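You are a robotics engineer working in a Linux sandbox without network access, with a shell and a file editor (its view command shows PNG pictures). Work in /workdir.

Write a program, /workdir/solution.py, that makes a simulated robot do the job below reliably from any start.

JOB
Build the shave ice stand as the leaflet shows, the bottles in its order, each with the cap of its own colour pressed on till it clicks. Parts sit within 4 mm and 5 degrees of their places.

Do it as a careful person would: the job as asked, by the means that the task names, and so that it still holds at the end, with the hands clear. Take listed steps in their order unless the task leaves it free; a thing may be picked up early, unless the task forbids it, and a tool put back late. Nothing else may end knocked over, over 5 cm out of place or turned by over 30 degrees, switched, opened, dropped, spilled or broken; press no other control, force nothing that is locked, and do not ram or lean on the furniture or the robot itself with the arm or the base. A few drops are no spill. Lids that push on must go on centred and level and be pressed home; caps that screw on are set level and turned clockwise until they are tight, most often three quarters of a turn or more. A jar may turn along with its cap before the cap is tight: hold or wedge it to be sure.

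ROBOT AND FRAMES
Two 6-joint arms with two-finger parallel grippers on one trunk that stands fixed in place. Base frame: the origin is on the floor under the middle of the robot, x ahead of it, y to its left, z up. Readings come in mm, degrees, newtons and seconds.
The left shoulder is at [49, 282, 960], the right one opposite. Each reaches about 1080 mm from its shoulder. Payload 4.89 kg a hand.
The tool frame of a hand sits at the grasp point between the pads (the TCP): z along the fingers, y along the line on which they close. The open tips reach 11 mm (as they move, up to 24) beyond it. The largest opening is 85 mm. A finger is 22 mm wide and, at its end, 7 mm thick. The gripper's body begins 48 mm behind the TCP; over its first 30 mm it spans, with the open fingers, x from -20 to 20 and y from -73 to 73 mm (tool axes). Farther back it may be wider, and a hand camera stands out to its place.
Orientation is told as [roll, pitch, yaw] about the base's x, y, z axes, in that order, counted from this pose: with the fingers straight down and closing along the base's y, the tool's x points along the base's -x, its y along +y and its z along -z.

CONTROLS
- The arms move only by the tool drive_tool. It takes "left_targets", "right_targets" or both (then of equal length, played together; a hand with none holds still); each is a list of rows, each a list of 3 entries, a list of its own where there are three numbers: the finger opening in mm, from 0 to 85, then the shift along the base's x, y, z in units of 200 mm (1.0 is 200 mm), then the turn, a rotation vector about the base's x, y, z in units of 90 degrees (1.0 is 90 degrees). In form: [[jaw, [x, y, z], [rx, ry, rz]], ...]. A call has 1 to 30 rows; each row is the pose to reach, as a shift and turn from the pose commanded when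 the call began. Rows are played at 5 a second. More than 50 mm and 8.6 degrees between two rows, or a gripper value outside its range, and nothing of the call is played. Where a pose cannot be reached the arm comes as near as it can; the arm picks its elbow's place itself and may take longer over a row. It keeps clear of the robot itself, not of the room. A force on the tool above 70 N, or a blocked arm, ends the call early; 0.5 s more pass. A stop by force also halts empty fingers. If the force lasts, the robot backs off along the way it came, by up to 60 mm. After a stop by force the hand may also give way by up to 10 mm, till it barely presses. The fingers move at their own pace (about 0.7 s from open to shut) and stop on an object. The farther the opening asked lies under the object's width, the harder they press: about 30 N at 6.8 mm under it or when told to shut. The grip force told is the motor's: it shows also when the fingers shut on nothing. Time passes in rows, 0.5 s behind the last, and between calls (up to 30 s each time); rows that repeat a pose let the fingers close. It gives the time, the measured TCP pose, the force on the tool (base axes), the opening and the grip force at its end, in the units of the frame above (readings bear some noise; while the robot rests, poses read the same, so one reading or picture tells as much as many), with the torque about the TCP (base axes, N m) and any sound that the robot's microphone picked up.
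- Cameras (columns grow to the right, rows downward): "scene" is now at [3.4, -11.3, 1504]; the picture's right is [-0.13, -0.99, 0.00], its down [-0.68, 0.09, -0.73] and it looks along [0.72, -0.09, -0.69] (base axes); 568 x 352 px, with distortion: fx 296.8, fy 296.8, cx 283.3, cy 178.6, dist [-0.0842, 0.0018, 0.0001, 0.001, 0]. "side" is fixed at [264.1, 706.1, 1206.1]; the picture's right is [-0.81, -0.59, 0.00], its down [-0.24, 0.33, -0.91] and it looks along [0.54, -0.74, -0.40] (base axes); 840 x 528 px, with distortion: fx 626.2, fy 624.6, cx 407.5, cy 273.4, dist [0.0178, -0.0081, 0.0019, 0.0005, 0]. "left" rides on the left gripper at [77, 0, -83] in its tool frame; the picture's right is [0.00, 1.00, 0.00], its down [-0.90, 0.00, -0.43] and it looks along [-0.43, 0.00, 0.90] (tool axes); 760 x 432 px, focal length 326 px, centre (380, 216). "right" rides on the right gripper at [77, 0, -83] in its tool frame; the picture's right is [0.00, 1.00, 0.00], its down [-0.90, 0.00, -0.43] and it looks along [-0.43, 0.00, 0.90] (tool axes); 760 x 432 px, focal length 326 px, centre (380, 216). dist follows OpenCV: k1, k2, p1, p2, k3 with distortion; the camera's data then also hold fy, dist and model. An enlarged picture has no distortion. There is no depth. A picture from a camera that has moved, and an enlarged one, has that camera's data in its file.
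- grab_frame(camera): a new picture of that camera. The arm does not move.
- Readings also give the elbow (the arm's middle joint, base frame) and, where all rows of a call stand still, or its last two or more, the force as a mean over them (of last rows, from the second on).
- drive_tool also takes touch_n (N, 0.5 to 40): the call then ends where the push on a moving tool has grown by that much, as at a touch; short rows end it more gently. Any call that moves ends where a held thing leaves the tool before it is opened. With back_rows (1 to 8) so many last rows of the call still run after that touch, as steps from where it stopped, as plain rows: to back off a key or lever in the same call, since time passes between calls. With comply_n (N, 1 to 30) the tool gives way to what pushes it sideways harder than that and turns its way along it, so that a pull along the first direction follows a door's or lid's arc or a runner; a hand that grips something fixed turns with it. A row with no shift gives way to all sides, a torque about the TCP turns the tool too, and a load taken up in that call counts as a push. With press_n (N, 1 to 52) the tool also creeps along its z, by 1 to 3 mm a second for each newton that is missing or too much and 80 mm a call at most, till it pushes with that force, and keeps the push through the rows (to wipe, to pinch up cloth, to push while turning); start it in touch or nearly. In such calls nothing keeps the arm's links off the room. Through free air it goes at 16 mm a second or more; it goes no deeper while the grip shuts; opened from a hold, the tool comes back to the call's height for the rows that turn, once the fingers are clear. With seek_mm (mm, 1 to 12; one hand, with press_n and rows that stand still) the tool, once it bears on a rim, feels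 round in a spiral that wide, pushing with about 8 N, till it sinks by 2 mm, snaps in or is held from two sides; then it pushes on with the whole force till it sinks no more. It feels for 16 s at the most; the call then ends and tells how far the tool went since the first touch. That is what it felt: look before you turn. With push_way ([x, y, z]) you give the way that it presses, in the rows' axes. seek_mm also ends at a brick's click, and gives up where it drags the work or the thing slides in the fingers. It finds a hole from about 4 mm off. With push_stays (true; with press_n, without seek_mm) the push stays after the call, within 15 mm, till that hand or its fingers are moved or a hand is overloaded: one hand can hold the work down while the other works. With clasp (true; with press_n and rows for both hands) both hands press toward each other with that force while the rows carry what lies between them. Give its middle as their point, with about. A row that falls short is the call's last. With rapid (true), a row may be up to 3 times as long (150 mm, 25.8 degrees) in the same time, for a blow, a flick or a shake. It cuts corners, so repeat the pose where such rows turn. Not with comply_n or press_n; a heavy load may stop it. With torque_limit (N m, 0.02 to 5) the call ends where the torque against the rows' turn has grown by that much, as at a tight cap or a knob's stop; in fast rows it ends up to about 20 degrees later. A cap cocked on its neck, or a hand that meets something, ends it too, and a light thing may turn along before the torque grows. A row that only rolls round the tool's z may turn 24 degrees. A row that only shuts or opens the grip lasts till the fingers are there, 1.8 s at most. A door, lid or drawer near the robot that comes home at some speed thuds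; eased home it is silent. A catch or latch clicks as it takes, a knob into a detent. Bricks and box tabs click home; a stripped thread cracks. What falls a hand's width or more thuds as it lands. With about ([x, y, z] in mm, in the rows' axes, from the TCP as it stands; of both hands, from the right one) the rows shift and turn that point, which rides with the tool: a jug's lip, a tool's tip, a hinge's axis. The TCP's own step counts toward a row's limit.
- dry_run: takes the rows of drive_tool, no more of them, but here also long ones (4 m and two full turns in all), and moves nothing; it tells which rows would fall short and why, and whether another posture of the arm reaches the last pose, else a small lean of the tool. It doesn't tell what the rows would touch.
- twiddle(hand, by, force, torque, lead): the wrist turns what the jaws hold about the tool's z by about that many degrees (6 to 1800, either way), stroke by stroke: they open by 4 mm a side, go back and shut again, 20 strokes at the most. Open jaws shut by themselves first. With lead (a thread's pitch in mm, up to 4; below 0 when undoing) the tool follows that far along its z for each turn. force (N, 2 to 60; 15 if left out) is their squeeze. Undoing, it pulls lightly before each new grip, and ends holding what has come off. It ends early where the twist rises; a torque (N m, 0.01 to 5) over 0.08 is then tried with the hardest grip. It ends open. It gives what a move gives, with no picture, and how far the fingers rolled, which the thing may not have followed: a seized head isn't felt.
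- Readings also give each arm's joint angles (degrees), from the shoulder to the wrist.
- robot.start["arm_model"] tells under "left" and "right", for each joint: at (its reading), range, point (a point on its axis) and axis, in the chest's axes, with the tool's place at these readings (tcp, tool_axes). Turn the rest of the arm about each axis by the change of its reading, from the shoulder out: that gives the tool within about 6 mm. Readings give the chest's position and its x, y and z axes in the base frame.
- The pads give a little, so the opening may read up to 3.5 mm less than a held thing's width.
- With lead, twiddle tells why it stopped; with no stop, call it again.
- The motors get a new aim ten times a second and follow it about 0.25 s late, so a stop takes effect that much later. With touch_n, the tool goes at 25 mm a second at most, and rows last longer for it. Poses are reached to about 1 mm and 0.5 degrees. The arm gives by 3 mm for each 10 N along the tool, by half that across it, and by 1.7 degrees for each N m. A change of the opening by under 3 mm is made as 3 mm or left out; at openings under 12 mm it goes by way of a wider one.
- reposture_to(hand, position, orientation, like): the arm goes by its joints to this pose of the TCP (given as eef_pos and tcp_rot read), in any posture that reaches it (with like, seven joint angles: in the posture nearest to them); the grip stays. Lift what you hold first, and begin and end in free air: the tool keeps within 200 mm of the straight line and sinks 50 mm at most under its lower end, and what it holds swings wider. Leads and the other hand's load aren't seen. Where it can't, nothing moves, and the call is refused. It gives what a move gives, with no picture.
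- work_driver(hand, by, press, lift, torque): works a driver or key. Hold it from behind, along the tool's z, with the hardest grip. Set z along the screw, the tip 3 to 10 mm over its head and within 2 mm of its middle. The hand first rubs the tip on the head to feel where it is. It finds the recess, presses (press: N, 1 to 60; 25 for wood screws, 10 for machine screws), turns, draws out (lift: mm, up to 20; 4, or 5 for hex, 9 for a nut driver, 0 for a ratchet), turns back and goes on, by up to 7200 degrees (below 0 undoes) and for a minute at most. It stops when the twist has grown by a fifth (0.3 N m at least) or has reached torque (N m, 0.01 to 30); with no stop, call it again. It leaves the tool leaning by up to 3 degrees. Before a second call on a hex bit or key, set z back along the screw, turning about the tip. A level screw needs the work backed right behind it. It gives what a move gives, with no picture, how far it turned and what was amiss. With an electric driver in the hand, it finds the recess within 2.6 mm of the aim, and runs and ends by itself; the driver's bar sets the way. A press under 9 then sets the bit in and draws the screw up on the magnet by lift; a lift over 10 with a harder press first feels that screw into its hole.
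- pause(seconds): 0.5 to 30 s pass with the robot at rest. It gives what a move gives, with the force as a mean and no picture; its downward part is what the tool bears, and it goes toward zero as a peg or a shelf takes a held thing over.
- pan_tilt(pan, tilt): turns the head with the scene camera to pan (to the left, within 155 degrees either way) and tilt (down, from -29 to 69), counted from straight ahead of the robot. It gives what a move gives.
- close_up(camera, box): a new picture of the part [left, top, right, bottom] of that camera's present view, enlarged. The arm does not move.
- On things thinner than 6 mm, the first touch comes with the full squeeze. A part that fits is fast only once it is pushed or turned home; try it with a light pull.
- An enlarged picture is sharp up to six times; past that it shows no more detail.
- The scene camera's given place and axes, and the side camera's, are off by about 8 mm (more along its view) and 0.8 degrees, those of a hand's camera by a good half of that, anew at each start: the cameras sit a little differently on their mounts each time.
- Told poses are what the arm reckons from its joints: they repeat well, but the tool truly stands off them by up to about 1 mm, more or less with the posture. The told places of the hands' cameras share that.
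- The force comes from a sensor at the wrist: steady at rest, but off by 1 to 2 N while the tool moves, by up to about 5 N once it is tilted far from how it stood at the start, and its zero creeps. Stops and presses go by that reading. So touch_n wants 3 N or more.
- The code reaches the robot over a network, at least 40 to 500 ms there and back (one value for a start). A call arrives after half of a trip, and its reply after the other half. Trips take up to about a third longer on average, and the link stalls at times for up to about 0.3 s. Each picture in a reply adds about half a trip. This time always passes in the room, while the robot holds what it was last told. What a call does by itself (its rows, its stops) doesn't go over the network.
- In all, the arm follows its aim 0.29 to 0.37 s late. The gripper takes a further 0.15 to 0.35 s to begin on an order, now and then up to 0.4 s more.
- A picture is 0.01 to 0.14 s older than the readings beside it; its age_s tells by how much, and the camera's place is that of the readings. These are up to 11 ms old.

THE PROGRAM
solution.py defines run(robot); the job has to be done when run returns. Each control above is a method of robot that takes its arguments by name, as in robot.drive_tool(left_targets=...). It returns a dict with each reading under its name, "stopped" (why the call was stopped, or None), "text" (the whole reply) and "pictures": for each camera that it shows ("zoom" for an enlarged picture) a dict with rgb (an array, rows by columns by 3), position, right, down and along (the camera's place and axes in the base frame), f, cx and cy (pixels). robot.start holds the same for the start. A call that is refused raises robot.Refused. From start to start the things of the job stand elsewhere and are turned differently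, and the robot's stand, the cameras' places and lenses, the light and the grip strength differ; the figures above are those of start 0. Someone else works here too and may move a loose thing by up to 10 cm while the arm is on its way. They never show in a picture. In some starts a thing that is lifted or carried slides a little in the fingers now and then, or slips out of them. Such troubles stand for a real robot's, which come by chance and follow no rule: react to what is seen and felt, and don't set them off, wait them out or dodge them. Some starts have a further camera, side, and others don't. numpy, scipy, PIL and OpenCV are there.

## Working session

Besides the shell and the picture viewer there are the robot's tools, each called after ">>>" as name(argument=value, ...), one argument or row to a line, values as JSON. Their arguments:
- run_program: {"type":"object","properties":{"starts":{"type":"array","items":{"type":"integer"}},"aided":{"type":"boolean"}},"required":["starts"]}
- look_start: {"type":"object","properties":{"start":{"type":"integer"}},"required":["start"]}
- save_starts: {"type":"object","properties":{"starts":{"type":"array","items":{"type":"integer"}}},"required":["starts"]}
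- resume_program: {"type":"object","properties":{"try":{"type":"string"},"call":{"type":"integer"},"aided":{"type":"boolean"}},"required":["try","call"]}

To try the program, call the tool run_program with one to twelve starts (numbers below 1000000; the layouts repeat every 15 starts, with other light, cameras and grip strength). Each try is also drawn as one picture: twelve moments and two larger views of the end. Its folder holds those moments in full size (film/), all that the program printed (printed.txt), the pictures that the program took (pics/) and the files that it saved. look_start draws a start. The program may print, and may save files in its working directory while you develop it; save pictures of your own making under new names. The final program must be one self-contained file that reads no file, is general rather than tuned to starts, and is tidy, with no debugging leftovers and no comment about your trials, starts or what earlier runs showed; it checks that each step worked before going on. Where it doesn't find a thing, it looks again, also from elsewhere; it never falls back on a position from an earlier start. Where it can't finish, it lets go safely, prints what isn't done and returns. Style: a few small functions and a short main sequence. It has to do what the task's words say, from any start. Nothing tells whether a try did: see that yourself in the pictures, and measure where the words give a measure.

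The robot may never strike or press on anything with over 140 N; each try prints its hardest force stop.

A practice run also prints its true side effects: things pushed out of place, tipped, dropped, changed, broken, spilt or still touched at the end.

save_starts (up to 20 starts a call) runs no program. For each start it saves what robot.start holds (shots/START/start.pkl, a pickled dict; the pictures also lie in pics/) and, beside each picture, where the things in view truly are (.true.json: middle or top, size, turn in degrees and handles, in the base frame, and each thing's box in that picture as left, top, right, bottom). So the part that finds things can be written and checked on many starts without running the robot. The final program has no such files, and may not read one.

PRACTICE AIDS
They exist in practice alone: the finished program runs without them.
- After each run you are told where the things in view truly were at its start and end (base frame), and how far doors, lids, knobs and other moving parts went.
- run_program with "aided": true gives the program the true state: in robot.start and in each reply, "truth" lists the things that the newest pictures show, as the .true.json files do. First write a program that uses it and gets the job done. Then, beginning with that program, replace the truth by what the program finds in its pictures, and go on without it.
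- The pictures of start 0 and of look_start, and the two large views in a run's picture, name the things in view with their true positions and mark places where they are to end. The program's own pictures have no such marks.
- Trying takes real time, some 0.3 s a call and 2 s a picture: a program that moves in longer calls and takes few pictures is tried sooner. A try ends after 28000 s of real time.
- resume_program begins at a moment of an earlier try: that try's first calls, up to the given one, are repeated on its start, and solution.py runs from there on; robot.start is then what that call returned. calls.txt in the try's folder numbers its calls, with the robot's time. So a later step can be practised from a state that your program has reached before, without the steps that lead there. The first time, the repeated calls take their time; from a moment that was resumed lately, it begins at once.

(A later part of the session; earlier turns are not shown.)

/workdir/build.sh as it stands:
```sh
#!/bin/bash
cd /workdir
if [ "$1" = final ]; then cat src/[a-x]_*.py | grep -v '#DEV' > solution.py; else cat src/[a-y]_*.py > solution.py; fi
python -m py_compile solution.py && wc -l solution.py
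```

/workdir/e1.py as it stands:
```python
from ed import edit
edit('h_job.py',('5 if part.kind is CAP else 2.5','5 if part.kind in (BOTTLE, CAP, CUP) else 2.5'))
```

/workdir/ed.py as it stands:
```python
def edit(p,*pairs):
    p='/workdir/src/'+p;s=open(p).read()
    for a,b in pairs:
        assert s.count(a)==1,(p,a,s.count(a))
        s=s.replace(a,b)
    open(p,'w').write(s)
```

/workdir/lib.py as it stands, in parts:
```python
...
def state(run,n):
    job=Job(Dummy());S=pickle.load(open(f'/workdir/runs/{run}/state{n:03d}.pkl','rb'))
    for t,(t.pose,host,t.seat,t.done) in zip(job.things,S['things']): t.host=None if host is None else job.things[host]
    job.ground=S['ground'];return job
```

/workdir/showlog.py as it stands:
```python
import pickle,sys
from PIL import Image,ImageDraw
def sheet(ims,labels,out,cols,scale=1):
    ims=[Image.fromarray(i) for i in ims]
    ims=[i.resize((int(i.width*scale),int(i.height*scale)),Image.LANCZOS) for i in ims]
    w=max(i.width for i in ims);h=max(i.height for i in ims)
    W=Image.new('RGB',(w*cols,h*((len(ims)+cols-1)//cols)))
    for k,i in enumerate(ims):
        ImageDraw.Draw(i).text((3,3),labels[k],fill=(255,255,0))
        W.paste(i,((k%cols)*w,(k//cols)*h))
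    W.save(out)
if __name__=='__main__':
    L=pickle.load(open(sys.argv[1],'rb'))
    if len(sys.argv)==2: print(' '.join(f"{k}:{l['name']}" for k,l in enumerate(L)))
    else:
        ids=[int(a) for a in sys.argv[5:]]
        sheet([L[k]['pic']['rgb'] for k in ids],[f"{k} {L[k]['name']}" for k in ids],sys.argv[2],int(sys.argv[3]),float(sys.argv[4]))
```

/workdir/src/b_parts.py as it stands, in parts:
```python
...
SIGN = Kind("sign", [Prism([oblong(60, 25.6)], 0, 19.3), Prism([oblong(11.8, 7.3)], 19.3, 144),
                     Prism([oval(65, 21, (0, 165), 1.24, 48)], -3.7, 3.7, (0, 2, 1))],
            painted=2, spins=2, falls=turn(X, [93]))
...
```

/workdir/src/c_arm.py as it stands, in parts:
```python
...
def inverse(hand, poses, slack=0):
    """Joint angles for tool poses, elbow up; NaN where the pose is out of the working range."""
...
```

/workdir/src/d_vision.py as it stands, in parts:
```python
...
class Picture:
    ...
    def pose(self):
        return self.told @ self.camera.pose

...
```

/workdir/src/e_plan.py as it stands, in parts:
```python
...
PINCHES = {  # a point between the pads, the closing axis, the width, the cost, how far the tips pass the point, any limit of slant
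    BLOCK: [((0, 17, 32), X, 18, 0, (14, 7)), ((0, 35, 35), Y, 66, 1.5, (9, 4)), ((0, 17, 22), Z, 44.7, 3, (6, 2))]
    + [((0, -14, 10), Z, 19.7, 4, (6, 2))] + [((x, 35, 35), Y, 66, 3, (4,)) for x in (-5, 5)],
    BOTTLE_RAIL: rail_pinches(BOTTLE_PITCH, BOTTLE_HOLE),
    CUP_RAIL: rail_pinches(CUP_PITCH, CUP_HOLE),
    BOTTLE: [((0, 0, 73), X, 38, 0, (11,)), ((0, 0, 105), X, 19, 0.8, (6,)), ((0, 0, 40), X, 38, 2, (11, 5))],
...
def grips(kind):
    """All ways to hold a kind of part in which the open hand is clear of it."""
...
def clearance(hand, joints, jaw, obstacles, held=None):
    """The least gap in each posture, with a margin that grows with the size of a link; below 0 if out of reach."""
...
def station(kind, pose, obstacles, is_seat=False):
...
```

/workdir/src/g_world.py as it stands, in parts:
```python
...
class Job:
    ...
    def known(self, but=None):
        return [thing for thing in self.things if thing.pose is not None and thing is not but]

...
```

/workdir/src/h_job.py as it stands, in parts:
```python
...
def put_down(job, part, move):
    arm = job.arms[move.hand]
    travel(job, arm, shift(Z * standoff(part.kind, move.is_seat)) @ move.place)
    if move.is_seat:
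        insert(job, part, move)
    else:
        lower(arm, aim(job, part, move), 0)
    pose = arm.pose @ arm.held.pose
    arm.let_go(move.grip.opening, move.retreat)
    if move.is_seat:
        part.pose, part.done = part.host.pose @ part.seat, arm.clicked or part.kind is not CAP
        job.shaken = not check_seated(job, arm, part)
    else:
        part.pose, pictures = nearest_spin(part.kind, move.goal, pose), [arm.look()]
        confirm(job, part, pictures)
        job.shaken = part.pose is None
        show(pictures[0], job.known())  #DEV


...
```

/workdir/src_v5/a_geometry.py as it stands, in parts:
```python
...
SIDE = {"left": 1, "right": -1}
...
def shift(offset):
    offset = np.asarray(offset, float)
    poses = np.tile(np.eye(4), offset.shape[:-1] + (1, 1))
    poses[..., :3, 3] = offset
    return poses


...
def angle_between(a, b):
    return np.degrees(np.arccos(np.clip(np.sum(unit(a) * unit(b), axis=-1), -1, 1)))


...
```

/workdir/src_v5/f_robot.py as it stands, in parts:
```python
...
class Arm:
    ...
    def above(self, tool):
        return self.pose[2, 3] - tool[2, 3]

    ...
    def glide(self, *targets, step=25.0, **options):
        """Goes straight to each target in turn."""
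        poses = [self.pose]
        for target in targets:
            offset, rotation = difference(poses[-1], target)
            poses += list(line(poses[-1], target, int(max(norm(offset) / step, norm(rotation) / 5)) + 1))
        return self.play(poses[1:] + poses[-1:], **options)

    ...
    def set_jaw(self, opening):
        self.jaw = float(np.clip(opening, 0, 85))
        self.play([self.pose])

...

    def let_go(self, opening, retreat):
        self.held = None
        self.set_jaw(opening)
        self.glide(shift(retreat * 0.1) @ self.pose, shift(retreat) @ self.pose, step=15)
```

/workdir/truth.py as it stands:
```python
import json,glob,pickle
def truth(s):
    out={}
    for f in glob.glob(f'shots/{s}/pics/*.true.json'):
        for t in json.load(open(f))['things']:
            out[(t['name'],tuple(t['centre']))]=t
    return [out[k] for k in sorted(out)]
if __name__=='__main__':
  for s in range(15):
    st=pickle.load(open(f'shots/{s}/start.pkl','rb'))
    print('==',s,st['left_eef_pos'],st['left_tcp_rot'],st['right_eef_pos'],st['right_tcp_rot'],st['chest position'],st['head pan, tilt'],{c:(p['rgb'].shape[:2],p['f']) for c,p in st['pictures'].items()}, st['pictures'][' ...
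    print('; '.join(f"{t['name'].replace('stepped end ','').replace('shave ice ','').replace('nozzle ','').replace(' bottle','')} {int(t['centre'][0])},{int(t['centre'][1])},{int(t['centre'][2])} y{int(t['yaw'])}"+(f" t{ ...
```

View /workdir/v/a.png

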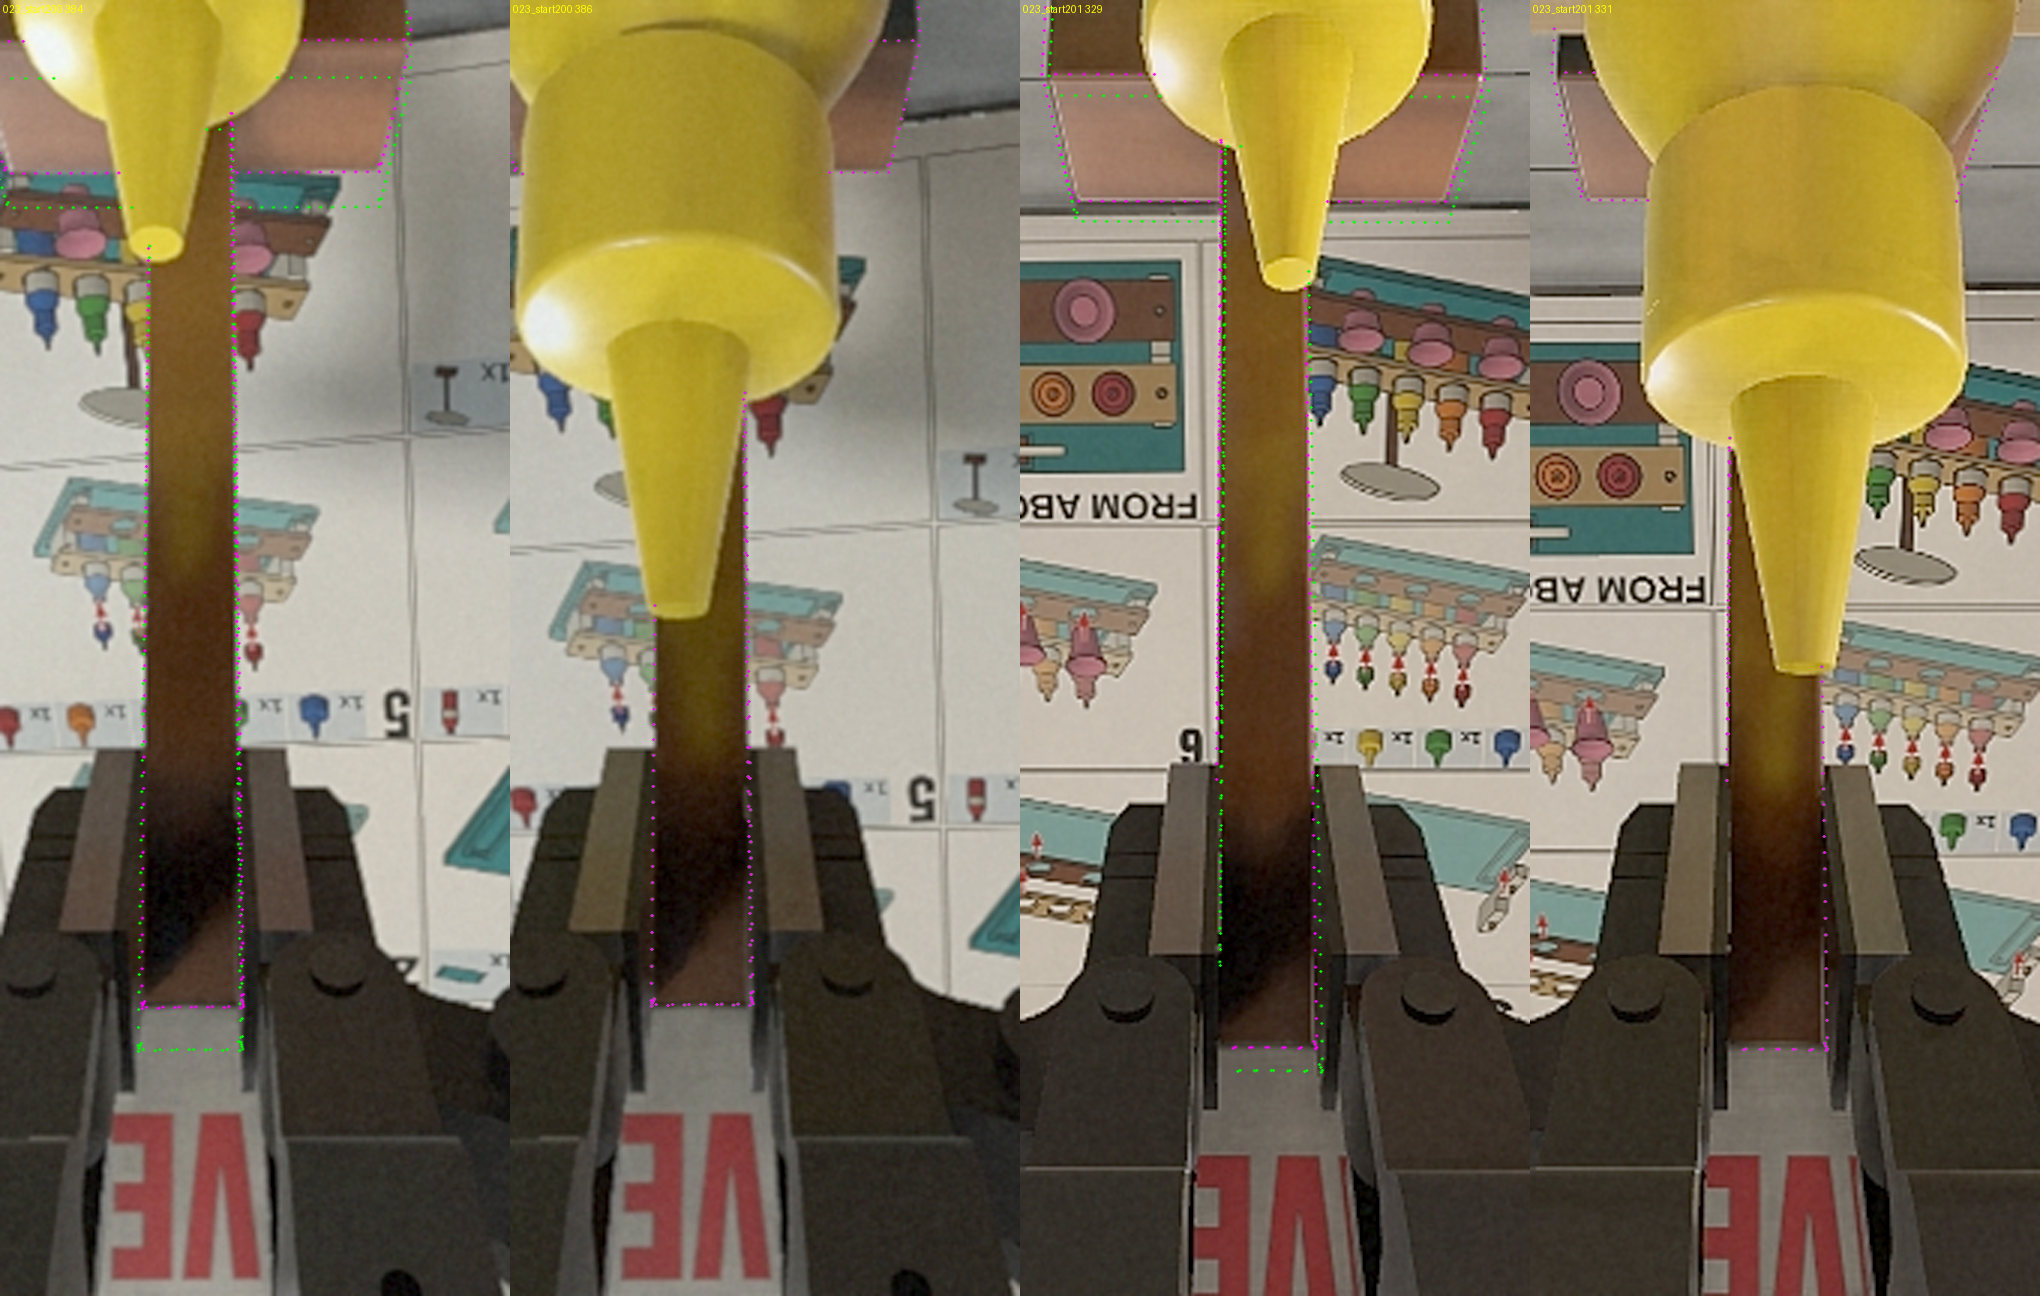

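```bash
cd /workdir && cat t7.py mkresume.py && cat > t30.py <<'E'
from lib import *
base=list(PINCHES[SIGN])
for top in (124,122,120,118,115):
    PINCHES[SIGN]=[((0,0,top) if p[0][2]==124 else p[0],*p[1:]) for p in base];grips.cache_clear()
    out=[]
    for r in range(200,212):
        run=f'023_start{r}';ns=sorted(int(x[-7:-4]) for x in glob.glob(f'runs/{run}/state*.pkl'))
        job=state(run,ns[-1]);part=job.sign;obs=job.known(part)
        seat=station(SIGN,part.host.pose@part.seat,obs,True);c=seat.costs+[g.cost for g in grips(SIGN)]
        h,g=np.unravel_index(c.argmin(),c.shape);G=grips(SIGN)[g];T=seat.tools[h,g]
        gap=clearance(list(SIDE)[h],inverse(list(SIDE)[h],T[None]),G.opening,obs)[0]
        out.append(f'{c.min():.1f}/{np.isfinite(c).sum()}/z{G.pose[2,3]:.0f}/t{angle_between(T[:3,2],-Z):.0f}/g{gap:.1f}')
    print(top,' '.join(out))
E
export OMP_NUM_THREADS=1 OPENBLAS_NUM_THREADS=1; python t30.py
```

```text
from lib import *
tilt=lambda T:int(round(angle_between(T[:3,2],-Z)))
def dry(job,tag):
    t=time.time();out=[]
    for n in range(45):
        waiting=next((parts for step in job.steps if (parts:=[p for p in step if not p.done])),[])
        if not waiting:break
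        p,m=choose(job,waiting)
        if m is None:
            out.append(f'STUCK {[(str(p),p.middle[:2].round()) for p in waiting]}')
            for p in waiting:p.pose,p.done=p.host.pose@p.seat,True
            continue
        out.append(f"{'' if p in waiting else 'ASIDE '}{p.kind.name[:3]} {m.hand[0].upper()}{m.grip.width:.0f}:{tilt(m.pick)}>{tilt(m.place)}"+(f'c{m.grip.cost:.1f}' if m.grip.cost>1.4 else '')+('' if m.is_seat else '~'))
        p.pose,p.done=m.goal,m.is_seat
    print(tag,round(time.time()-t),len(out),'|'.join(out),flush=True)
if __name__=='__main__':
    for s in map(int,sys.argv[1:]): dry(job_of(s),s)
"""mkresume.py run n [extra python] : dev build that resumes from the state saved at call n"""
import sys,subprocess
run,n=sys.argv[1],int(sys.argv[2])
subprocess.run(['./build.sh'])
src=open('solution.py').read()
src=src.replace('RESUME = None',f'RESUME = "{open(f"runs/{run}/state{n:03d}.pkl","rb").read().hex()}"')
src+='\n'+'\n'.join(sys.argv[3:])+'\n'
open('solution.py','w').write(src)
124 1.7/54/z131/t50/g6.6 1.7/62/z131/t50/g7.8 1.7/66/z131/t50/g7.3 1.7/68/z131/t50/g7.6 0.7/418/z109/t40/g22.3 1.7/80/z131/t50/g7.6 1.7/56/z131/t50/g7.1 1.7/62/z131/t50/g6.8 1.7/40/z131/t50/g7.3 1.7/58/z131/t50/g7.3 1.7/62/z131/t50/g7.6 1.7/60/z131/t50/g7.3
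122 1.8/62/z134/t40/g14.0 1.7/62/z134/t40/g14.8 1.7/68/z134/t40/g14.9 1.7/70/z134/t40/g15.1 0.7/422/z109/t40/g22.3 1.8/80/z134/t40/g15.2 1.7/58/z134/t40/g14.8 1.7/62/z134/t40/g14.7 1.8/38/z134/t40/g15.3 1.8/58/z134/t40/g14.9 1.7/62/z134/t40/g14.6 1.7/62/z134/t40/g15.0
120 1.8/64/z132/t40/g12.6 1.8/70/z132/t40/g13.1 1.8/70/z132/t40/g13.1 1.8/78/z132/t40/g13.4 0.7/422/z109/t40/g22.3 1.8/80/z132/t40/g13.5 1.8/66/z132/t40/g13.8 1.8/70/z132/t40/g13.5 1.8/42/z132/t40/g14.1 1.8/66/z132/t40/g13.2 1.8/70/z132/t40/g12.8 1.8/70/z132/t40/g13.4
118 1.8/50/z130/t40/g10.9 1.8/70/z130/t40/g11.6 1.8/70/z130/t40/g11.7 1.8/78/z130/t40/g12.1 0.7/410/z109/t40/g22.3 1.8/80/z130/t40/g12.2 1.8/66/z130/t40/g12.6 1.8/62/z130/t40/g12.2 1.8/42/z130/t40/g12.9 1.8/66/z130/t40/g11.8 1.8/70/z130/t40/g11.2 1.8/70/z130/t40/g12.0
115 1.8/42/z127/t40/g9.7 1.8/54/z127/t40/g10.6 1.8/54/z127/t40/g10.6 1.8/62/z127/t40/g10.9 0.7/418/z109/t40/g22.3 1.8/64/z127/t40/g10.6 1.8/50/z127/t40/g10.4 1.8/54/z127/t40/g10.1 1.8/26/z127/t40/g10.9 1.8/50/z127/t40/g10.6 1.8/54/z127/t40/g10.2 1.8/54/z127/t40/g10.6
```

```bash
cd /workdir && cat > e2.py <<'E'
from ed import edit
edit('f_robot.py',('''    def let_go(self, opening, retreat):
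        self.held = None
        self.set_jaw(opening)
''','''    def let_go(self, opening, retreat, sink=0.0):
        self.held = None
        self.set_jaw(opening)
        if sink > 0:
            self.glide(shift(-sink * Z) @ self.pose, step=3)
'''))
edit('h_job.py',('''    pose = arm.pose @ arm.held.pose
    arm.let_go(move.grip.opening, move.retreat)
''','''    pose = arm.pose @ arm.held.pose
    overhangs = part.kind is SIGN and pose[2, 2] > 0.9    # if it has slid down, its board rests on the fingers
    arm.let_go(move.grip.opening, move.retreat, sink=overhangs * (arm.above(move.place) + 1.5))
'''))
E
PYTHONPATH=. python e2.py && ls runs/023_start200/state*.pkl | tail -4 && python mkresume.py 023_start201 322 && grep -n "^32[0-9]" runs/023_start201/calls.txt | cut -c1-150
```

```text
runs/023_start200/state392.pkl
runs/023_start200/state415.pkl
runs/023_start200/state431.pkl
runs/023_start200/state454.pkl
1859 solution.py
320:320 869.8 s drive_tool
321:321 872.1 s drive_tool
322:322 872.2 s grab_frame
323:323 877.3 s drive_tool
324:324 877.4 s grab_frame
325:325 882.6 s drive_tool
326:326 883.9 s drive_tool
327:327 885.5 s drive_tool
328:328 893.9 s drive_tool
329:329 894.0 s grab_frame
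```

>>> resume_program(
  try="023_start201",
  call=322,
)

```text
start 201: the program ran to its end; ended at 986 s after 41 calls; force stops 0; side effects: none; picture: runs/024_start201/film.png
truly, at the start (base frame, mm): stand base middle [860.0, -101.0, 752.0], turned -90.0 degrees; five-hole rail middle [670.0, 245.0, 745.0], turned 79.0 degrees; three-hole rail middle [676.0, -257.0, 745.0], turned -98.0 degrees; surfboard sign middle [966.0, -388.0, 833.0], turned -77.0 degrees; stepped end block middle [815.0, -326.0, 769.0], turned -97.0 degrees; stepped end block middle [842.0, -385.0, 769.0], turned -95.0 degrees; cherry bottle middle [839.0, 257.0, 795.0], turned 1.0 degrees; mango bottle middle [1017.0, 38.0, 795.0], turned 57.0 degrees; lemon bottle middle [844.0, 148.0, 795.0], turned 170.0 degrees; lime bottle middle [1043.0, 249.0, 795.0], turned -146.0 degrees; coconut bottle middle [947.0, 247.0, 795.0], turned 131.0 degrees; shave ice cup middle [699.0, -553.0, 770.0], turned 170.0 degrees; shave ice cup middle [937.0, -525.0, 770.0], turned -98.0 degrees; shave ice cup middle [1105.0, -361.0, 770.0], turned -123.0 degrees; nozzle cap middle [711.0, 11.0, 750.0], turned 122.0 degrees; nozzle cap middle [909.0, 125.0, 750.0], turned -64.0 degrees
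truly, at the end (base frame, mm): stand base middle [860.0, -101.0, 752.0], turned -91.0 degrees; five-hole rail middle [882.0, -100.0, 807.0], turned 89.0 degrees; three-hole rail middle [807.0, -100.0, 782.0], turned -91.0 degrees; surfboard sign middle [934.0, -102.0, 850.0], turned -91.0 degrees; stepped end block middle [846.0, 59.0, 786.0], turned -90.0 degrees; stepped end block middle [843.0, -261.0, 786.0], turned -91.0 degrees; cherry bottle middle [884.0, 13.0, 812.0], turned -12.0 degrees; mango bottle middle [884.0, -44.0, 812.0], turned 62.0 degrees; lemon bottle middle [883.0, -100.0, 812.0], turned 146.0 degrees; lime bottle middle [880.0, -158.0, 812.0], turned -175.0 degrees; coconut bottle middle [880.0, -215.0, 812.0], turned 99.0 degrees; shave ice cup middle [809.0, -10.0, 787.0], turned -136.0 degrees; shave ice cup middle [806.0, -189.0, 787.0], turned -79.0 degrees; shave ice cup middle [805.0, -100.0, 787.0], turned -123.0 degrees; nozzle cap middle [884.0, 13.0, 876.0], turned 140.0 degrees; nozzle cap middle [884.0, -44.0, 876.0], turned -176.0 degrees
The stand is built.
```

```bash
cd /workdir && head -22 runs/024_start201/notes.txt | cut -c1-170; ls runs/023_start200/state3*.pkl | tail -3; python mkresume.py 023_start200 377
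```

```text
== brown sign right 11.8 0.5 seat 50.0 50.0
   323 t=877/1151 r [ 685.  -327.6  931.9] F[0.  1.8 1.4] w23.7/24 g0   
confirm 0.98 [ 0.2  0.2 -0.  -0.   0.   0.2]
   pic 324
   325 t=882/1157 r [ 721.2 -390.9  870.3] F[-0.5  2.1  1.6] w23.7/24 g0 [6]  
   326 t=883/1158 r [ 721.2 -391.   870.3] F[-0.4  2.3  1.4] w12.2/4 g22   
   327 t=885/1160 r [ 720.3 -391.1  898.9] F[-0.3  1.4  0.8] w12.2/4 g22   
   328 t=894/1178 r [ 926.5 -101.3  951.9] F[ 0.2  1.3 -0.4] w12.2/4 g23   
in hand 0 0.93 [ 0.9 -0.4  2.8 -0.2 -0.9 -0.1]
   pic 329
   330 t=896/1182 r [ 927.4 -101.   919.5] F[ 0.4  1.2 -0.2] w12.2/4 g22   
host 0.9 [ 0.1 -0.6  0.   0.   0.  -0.1]
   pic 331
   332 t=898/1186 r [ 927.8 -101.   904.6] F[ 0.   1.1 -0.3] w12.2/4 g23   
   333 t=900/1192 r [ 928.1 -101.5  895.7] F[ 0.2  1.1 -0.1] w12.2/4 g23 [5] stopped in row 8 (right hand): TOUCH 
short by [0.5 0.  6.3]
   334 t=918/1248 r [ 926.6 -102.7  889.9] F[1.1 3.  6. ] w12.2/4 g22 [12, [0, 0, -1], 4]  the right tool went since the first touch: [-1.3, -1.1, -1.2]
felt [-1.  -1.2  0.5]
host 0.88 [-0.3  0.2  0.   0.   0.   0. ]
   pic 335
   336 t=920/1255 r [ 926.6 -102.6  889.8] F[ 0.3  1.1 -0.4] w24.0/24 g0   
   337 t=922/1259 r [ 926.5 -103.4  880.6] F[-0.2  0.8  0.5] w24.0/24 g0   
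runs/023_start200/state364.pkl
runs/023_start200/state377.pkl
runs/023_start200/state392.pkl
1859 solution.py
```

>>> resume_program(
  try="023_start200",
  call=377,
)

```text
start 200: the program ran to its end; ended at 1267 s after 40 calls; force stops 0; side effects: none; picture: runs/025_start200/film.png
truly, at the start (base frame, mm): stand base middle [865.0, -100.0, 752.0], turned -90.0 degrees; five-hole rail middle [679.0, 67.0, 745.0], turned 85.0 degrees; three-hole rail middle [637.0, -417.0, 745.0], turned -88.0 degrees; surfboard sign middle [956.0, -377.0, 833.0], turned -89.0 degrees; stepped end block middle [814.0, -326.0, 769.0], turned -88.0 degrees; stepped end block middle [703.0, -204.0, 769.0], turned 0.0 degrees; cherry bottle middle [873.0, 422.0, 795.0], turned -50.0 degrees; mango bottle middle [783.0, 321.0, 795.0], turned -52.0 degrees; lemon bottle middle [856.0, 249.0, 795.0], turned 39.0 degrees; lime bottle middle [814.0, 123.0, 795.0], turned 90.0 degrees; coconut bottle middle [1086.0, 322.0, 795.0], turned 20.0 degrees; shave ice cup middle [813.0, -448.0, 770.0], turned -8.0 degrees; shave ice cup middle [906.0, -587.0, 770.0], turned 62.0 degrees; shave ice cup middle [1105.0, -517.0, 770.0], turned -67.0 degrees; nozzle cap middle [784.0, 186.0, 760.0], turned -167.0 degrees; nozzle cap middle [907.0, 135.0, 750.0], turned -29.0 degrees
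truly, at the end (base frame, mm): stand base middle [865.0, -100.0, 752.0], turned -90.0 degrees; five-hole rail middle [888.0, -102.0, 807.0], turned 90.0 degrees; three-hole rail middle [813.0, -102.0, 782.0], turned 90.0 degrees; surfboard sign middle [939.0, -100.0, 850.0], turned -91.0 degrees; stepped end block middle [851.0, 59.0, 786.0], turned -90.0 degrees; stepped end block middle [850.0, -261.0, 786.0], turned -90.0 degrees; cherry bottle middle [889.0, 12.0, 812.0], turned -89.0 degrees; mango bottle middle [889.0, -44.0, 812.0], turned -78.0 degrees; lemon bottle middle [889.0, -102.0, 812.0], turned 12.0 degrees; lime bottle middle [889.0, -159.0, 812.0], turned 79.0 degrees; coconut bottle middle [888.0, -216.0, 812.0], turned -5.0 degrees; shave ice cup middle [814.0, -12.0, 787.0], turned 38.0 degrees; shave ice cup middle [814.0, -101.0, 787.0], turned 95.0 degrees; shave ice cup middle [811.0, -192.0, 787.0], turned -46.0 degrees; nozzle cap middle [889.0, 12.0, 876.0], turned -170.0 degrees; nozzle cap middle [889.0, -44.0, 876.0], turned -155.0 degrees
The stand is built.
```

```bash
cd /workdir; ls runs | tail -3; head -30 runs/024_start201/notes.txt | cut -c1-170; echo; head -24 runs/025_start200/notes.txt | cut -c1-170
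```

```text
023_start211
024_start201
025_start200
== brown sign right 11.8 0.5 seat 50.0 50.0
   323 t=877/1151 r [ 685.  -327.6  931.9] F[0.  1.8 1.4] w23.7/24 g0   
confirm 0.98 [ 0.2  0.2 -0.  -0.   0.   0.2]
   pic 324
   325 t=882/1157 r [ 721.2 -390.9  870.3] F[-0.5  2.1  1.6] w23.7/24 g0 [6]  
   326 t=883/1158 r [ 721.2 -391.   870.3] F[-0.4  2.3  1.4] w12.2/4 g22   
   327 t=885/1160 r [ 720.3 -391.1  898.9] F[-0.3  1.4  0.8] w12.2/4 g22   
   328 t=894/1178 r [ 926.5 -101.3  951.9] F[ 0.2  1.3 -0.4] w12.2/4 g23   
in hand 0 0.93 [ 0.9 -0.4  2.8 -0.2 -0.9 -0.1]
   pic 329
   330 t=896/1182 r [ 927.4 -101.   919.5] F[ 0.4  1.2 -0.2] w12.2/4 g22   
host 0.9 [ 0.1 -0.6  0.   0.   0.  -0.1]
   pic 331
   332 t=898/1186 r [ 927.8 -101.   904.6] F[ 0.   1.1 -0.3] w12.2/4 g23   
   333 t=900/1192 r [ 928.1 -101.5  895.7] F[ 0.2  1.1 -0.1] w12.2/4 g23 [5] stopped in row 8 (right hand): TOUCH 
short by [0.5 0.  6.3]
   334 t=918/1248 r [ 926.6 -102.7  889.9] F[1.1 3.  6. ] w12.2/4 g22 [12, [0, 0, -1], 4]  the right tool went since the first touch: [-1.3, -1.1, -1.2]
felt [-1.  -1.2  0.5]
host 0.88 [-0.3  0.2  0.   0.   0.   0. ]
   pic 335
   336 t=920/1255 r [ 926.6 -102.6  889.8] F[ 0.3  1.1 -0.4] w24.0/24 g0   
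   337 t=922/1259 r [ 926.5 -103.4  880.6] F[-0.2  0.8  0.5] w24.0/24 g0   
   338 t=924/1261 r [ 853.3 -102.5  941.3] F[ 0.2  0.9 -0.5] w24.0/24 g0   
after 0.59 [ 0.5 -0.2 -0.1] [ 0.1  1.8 -0.7] 
   pic 339
   340 t=928/1267 r [ 620.  -330.2 1110.4] F[ 0.3  0.3 -0.4] w24.0/24 g0   
   341 t=930/1268 r [ 620.1 -330.1 1110.3] F[ 0.5  0.3 -0.3] w85.1/85 g0   
   343 t=934/1272 r [ 759.7 -420.3 1060.2] F[-0.5  0.1  0.1] w85.1/85 g0   
   345 t=938/1276 r [ 840.7 -330.  1039.1] F[-0.5 -0.4  0.2] w85.1/85 g0   
   347 t=941/1280 r [ 759.6  -59.9 1040.8] F[ 0.1  0.  -0.3] w85.1/85 g0   

== brown sign right 11.8 0.5 seat 50.0 50.0
   378 t=1176/1555 r [ 875.5 -377.9  931.1] F[ 0.4 -0.1  0.1] w24.5/24 g0   
confirm 0.85 [1.1 0.2 0.  0.  0.  0.6]
   pic 379
   380 t=1182/1560 r [ 949.6 -376.9  871.1] F[0.7 0.2 0.4] w24.5/24 g0 [6]  
   381 t=1183/1562 r [ 949.6 -377.   871. ] F[0.3 0.1 0.3] w11.9/4 g24   
   382 t=1185/1564 r [ 948.7 -377.   898.9] F[-0.3  0.1  0. ] w11.9/4 g24   
   383 t=1189/1571 r [932.2 -99.6 952.2] F[ 0.4  0.2 -0.1] w11.9/4 g25   
in hand 0 0.94 [ 5.5 -0.3 -0.3  0.1  2.4 -0.1]
   pic 384
   385 t=1191/1575 r [ 930.3 -100.7  921.1] F[ 0.2 -0.4  0.4] w11.9/4 g25   
host 0.88 [-0.1 -0.3  0.   0.   0.  -0. ]
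   pic 386
   387 t=1193/1579 r [ 930.1 -100.6  905.8] F[0.7 0.5 0.8] w11.9/4 g24   
   388 t=1196/1584 r [ 930.  -100.4  892.6] F[0.4 0.5 3.1] w11.9/4 g25 [5]  
   389 t=1197/1587 r [ 930.2 -100.2  892.5] F[0.5 1.  1.9] w11.9/4 g24 [5] stopped in row 3 (right hand): TOUCH 
short by [-0.   0.4  1.2]
   390 t=1199/1591 r [ 930.2 -100.2  892.5] F[0.3 0.1 0.9] w24.1/24 g0   
   391 t=1200/1593 r [ 929.9 -100.3  885.3] F[ 0.7 -0.6  0.7] w24.1/24 g0   
   392 t=1203/1595 r [ 857.7 -100.1  946.2] F[ 0.  -0.1  0.7] w24.1/24 g0   
after 0.61 [ 0.5  0.3 -0.3] [-0.1  1.9 -0.9] 
   pic 393
   394 t=1207/1601 r [ 619.7 -330.  1110.2] F[0.4 0.1 0.3] w24.1/24 g0   
   395 t=1209/1603 r [ 619.9 -329.9 1110.1] F[0.3 0.1 0.4] w84.7/85 g0   
```

```bash
cd /workdir && grep -h -A7 "^felt" runs/023_start206/notes.txt runs/023_start208/notes.txt runs/016_start13/notes.txt runs/016_start61/notes.txt runs/016_start67/notes.txt -B1 | grep -v "pic " | cut -c1-170 | head -90
```

```text
   353 t=912/1530 r [ 928.6 -100.7  886.2] F[1.8 2.6 7.9] w12.1/4 g26 [12, [0, 0, -1], 4]  the right tool went since the first touch: [-1.3, -0.7, -1.2]
felt [-1.9 -0.7 -0.3]
host 0.84 [-0.3  0.2  0.   0.   0.  -0. ]
   355 t=914/1538 r [ 928.6 -100.6  886.2] F[-0.2  0.9  0.7] w23.9/24 g0   
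   356 t=917/1543 r [ 855.2 -102.2  942.6] F[-0.1  1.9  0.5] w23.9/24 g0   
after 0.59 [ 0.3 -0.4 -1. ] [-0.1  2.3 -0.5] 
   358 t=921/1548 r [ 619.7 -329.2 1110.5] F[-0.3  0.3  0.6] w23.9/24 g0   
--
   304 t=809/1441 r [955.5 -98.3 885.2] F[-0.2 -2.   5.9] w12.0/4 g26 [12, [0, 0, -1], 4]  the right tool went since the first touch: [-1.4, -0.7, -1.3]
felt [-2.1 -0.2 -1. ]
host 0.9 [-0.2 -0.1  0.   0.   0.   0. ]
   306 t=812/1448 r [955.5 -98.1 885.3] F[ 0.4 -1.1 -1. ] w23.9/24 g0   
   307 t=814/1452 r [ 883.6 -100.6  942. ] F[ 0.7 -0.8 -1.5] w23.9/24 g0   
after 0.64 [-0.1  0.2 -1.2] [0.2 1.6 1.3] 
   309 t=819/1457 r [ 619.5 -329.5 1109.3] F[ 1.1 -0.4 -0.9] w23.9/24 g0   
--
   79 t=230/520 r [881.6  56.6 804.8] F[-0.6  1.2  0.9] w18.1/10 g28 [12, [0, 0, -1], 4] stopped in row 14 (right hand): it sank and bears again, or is held from two side
felt [-0.8 -2.  -0.7]
in hand 0 0.94 [-0.2  0.2 -1.  -0.3  0.6 -0.2]
host 0.91 [-0.4 -1.3  0.   0.   0.  -0.1]
   81 t=233/523 r [881.7  56.6 804.8] F[-0.4  0.5 -0.1] w30.0/30 g0   
   82 t=235/525 r [865.9  56.4 898.2] F[ 0.   0.5 -0.3] w30.0/30 g0   
after 0.97 [-0.3 -0.1  0.3] [-0.1  0.4 -0. ] 
--
   370 t=1050/1668 r [ 955.2 -100.9  886. ] F[1.  3.2 8.2] w11.9/4 g32 [12, [0, 0, -1], 4]  the right tool went since the first touch: [-1.4, 0.0, -1.2]
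felt [-1.2  0.1 -0.2]
host 0.88 [-0.4  0.3  0.   0.   0.   0. ]
   372 t=1053/1674 r [ 955.1 -100.8  886. ] F[-0.9  0.5 -0.2] w24.0/24 g0   
   373 t=1056/1678 r [ 882.4 -104.4  941.8] F[-0.7  0.3 -0.7] w24.0/24 g0   
after 0.73 [ 0.4  0.1 -0.8] [0.  2.1 0.5] 
   375 t=1061/1684 r [ 619.6 -329.9 1110.1] F[ 0.   0.5 -0.3] w24.0/24 g0   
--
   337 t=944/1618 r [ 929.7 -100.9  885.7] F[-0.1 -1.   3.8] w11.9/4 g24 [12, [0, 0, -1], 4]  the right tool went since the first touch: [-0.5, -0.2, -1.2]
felt [-0.6 -0.1 -0.5]
host 0.86 [-0.3  0.5  0.   0.   0.  -0. ]
   339 t=946/1625 r [ 929.7 -100.9  885.7] F[ 0.  -1.2 -3.2] w24.1/24 g0   
   340 t=949/1629 r [ 857.5 -101.1  941.6] F[ 0.9 -0.5 -1.9] w24.1/24 g0   
after 0.58 [ 0.4 -0.4 -0.9] [-0.2  2.  -0.5] 
   342 t=953/1634 r [ 619.7 -329.8 1111. ] F[ 1.3  0.7 -1.4] w24.1/24 g0   
--
   327 t=1035/1669 r [ 921.4 -103.2  886.5] F[0.1 1.2 6.6] w12.0/4 g32 [12, [0, 0, -1], 4]  the right tool went since the first touch: [0.1, -0.1, -0.7]
felt [-0.1 -0.4  1. ]
host 0.89 [-0.2 -0.3  0.   0.   0.  -0. ]
   329 t=1039/1677 r [ 921.4 -103.3  886.5] F[ 0.  -0.7 -0.8] w24.0/24 g0   
   330 t=1041/1681 r [ 849.  -104.1  942.7] F[ 0.6 -0.3 -1. ] w24.0/24 g0   
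after 0.56 [ 0.6 -0.1 -0.4] [-0.   2.7  0.2] 
   332 t=1047/1687 r [ 620.2 -329.7 1109.8] F[0.9 0.6 0. ] w24.0/24 g0   
```

```bash
cd /workdir && cat > e2.py <<'E'
from ed import edit
edit('f_robot.py',('''        if sink > 0:
            self.glide(shift(-sink * Z) @ self.pose, step=3)
''','''        if sink > 0:
            low = shift(-sink * Z) @ self.pose
            self.glide(shift(-0.5 * Z) @ self.pose)    # kept short, as the first move after a press ends too deep
            self.glide(low, step=3)
'''))
E
PYTHONPATH=. python e2.py && ./build.sh && cat chk.py && cat > odd.sh <<'E'
#!/bin/bash
# odd.sh prefix : unusual events of each run
for r in runs/$1_start*; do echo "--- $r moves $(grep -c '^==' $r/notes.txt) reviews $(grep -c 'check teal base' $r/notes.txt) clicks $(grep -c -E 'heard:.*(snap|click)' $r/notes.txt) thuds $(grep -c -E 'heard:.*thud' $r/notes.txt)"
awk '/^==/{m=$0} /^   [0-9]/{n=$1} /^after/{if($2<0.42)print n, m " -> " $0} /^confirm/{if($2<0.5)print n, m " -> " $0} /^!!|^gone|^pushed|^way out/{print n, m " -> " $0} /^in hand/{if($4<0.5)print n, m " -> " $0} /heard:.*thud/{print n, m " -> THUD"}' $r/notes.txt | cut -c1-170; done
E
chmod +x odd.sh; ./odd.sh 023
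```

```text
1861 solution.py
# reads the end lists pasted in runs/*/truth if any; else summarises notes
import sys,glob,re
for d in sorted(glob.glob(f'/workdir/runs/{sys.argv[1]}_start*'),key=lambda d:int(d.split('start')[1])):
    L=open(d+'/notes.txt').read().split('\n');head='';out=[];n=0
    for l in L:
        if l.startswith('=='):head=' '.join(l.split()[1:]);n+=1
        if l.startswith('!!'):out.append(f'[{head}] {l[3:60]}')
        if l.startswith('gone?'):out.append(l[:30])
        if l.startswith('felt'):out.append('felt '+head.split()[1])
        if 'leant' in l or 'thud' in l:out.append('**'+l[-90:])
    t=[m for l in L if (m:=re.search(r't=(\S+)',l))][-1][1]
    print(d[14:],t,n,'moves',sum(l.startswith('  check teal') for l in L),'reviews:',' | '.join(out))
--- runs/023_start200 moves 27 reviews 3 clicks 5 thuds 0
161 == blue bottle left 19 0.8 seat 40.0 40.0 -> !! it doesn't go in
218 == blue cap left 26 0.3 seat 54.0 60.0 -> pushed 0.61 0.71
315 == green cap left 41 10.6 stop 38.0 38.0 -> confirm 0.27 [ 7.8 -3.2  0.   1.6  3.6  8.8]
391 == brown sign right 11.8 0.5 seat 50.0 50.0 -> after 0.22 [-0.1  0.3 -1.1] [ 0.6 -0.1 -1. ] 
--- runs/023_start201 moves 28 reviews 3 clicks 5 thuds 1
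336 == brown sign right 11.8 0.5 seat 50.0 50.0 -> after 0.19 [-0.1 -1.1 -0.6] [ 1.2  0.1 -0.1] 
367 == brown sign right 11.8 0.0 stop 15.0 90.0 -> THUD
368 == brown sign right 11.8 0.0 stop 15.0 90.0 -> !! it slipped out of the fingers
--- runs/023_start202 moves 28 reviews 5 clicks 5 thuds 0
59 == brown three-hole rail right 54 0.2 seat 0.0 0.0 -> !! it slipped out of the fingers
91 == brown three-hole rail right 54 0.2 seat 3.0 0.0 -> !! it slipped out of the fingers
269 == yellow cap right 26 0.0 seat 44.0 70.0 -> !! stopped in row 5 (right hand): the held thing left the tool; the commanded pose is now the measured one
305 == yellow cap right 26 0.3 seat 10.0 10.0 -> !! the grip missed
--- runs/023_start203 moves 24 reviews 1 clicks 5 thuds 0
--- runs/023_start204 moves 27 reviews 1 clicks 5 thuds 0
--- runs/023_start205 moves 30 reviews 4 clicks 5 thuds 1
71 == brown three-hole rail right 54 0.2 seat 0.0 0.0 -> THUD
72 == brown three-hole rail right 54 0.2 seat 0.0 0.0 -> !! it slipped out of the fingers
272 == blue cap left 26 0.3 seat 54.0 60.0 -> !! it slipped out of the fingers
317 == blue cap right 26 0.3 seat 44.0 70.0 -> !! it slipped out of the fingers
--- runs/023_start206 moves 24 reviews 3 clicks 5 thuds 0
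278 == pink cup right 57.5 0.0 seat 60.0 60.0 -> way out [-5.3 -2.6 69.8] False
278 == pink cup right 57.5 0.0 seat 60.0 60.0 -> !! no free way
--- runs/023_start207 moves 25 reviews 1 clicks 5 thuds 0
--- runs/023_start208 moves 23 reviews 1 clicks 5 thuds 0
--- runs/023_start209 moves 25 reviews 2 clicks 5 thuds 0
61 == brown three-hole rail right 54 0.2 seat 0.0 0.0 -> pushed 0.69 0.93
285 == pink cup right 57.5 0.0 seat 0.0 0.0 -> !! it slipped out of the fingers
--- runs/023_start210 moves 25 reviews 1 clicks 5 thuds 0
--- runs/023_start211 moves 25 reviews 1 clicks 5 thuds 0
266 == red cap left 41 10.3 stop 38.0 38.0 -> confirm 0.38 [ 3.3  2.8 -0.  -0.9  6.  13.5]
```

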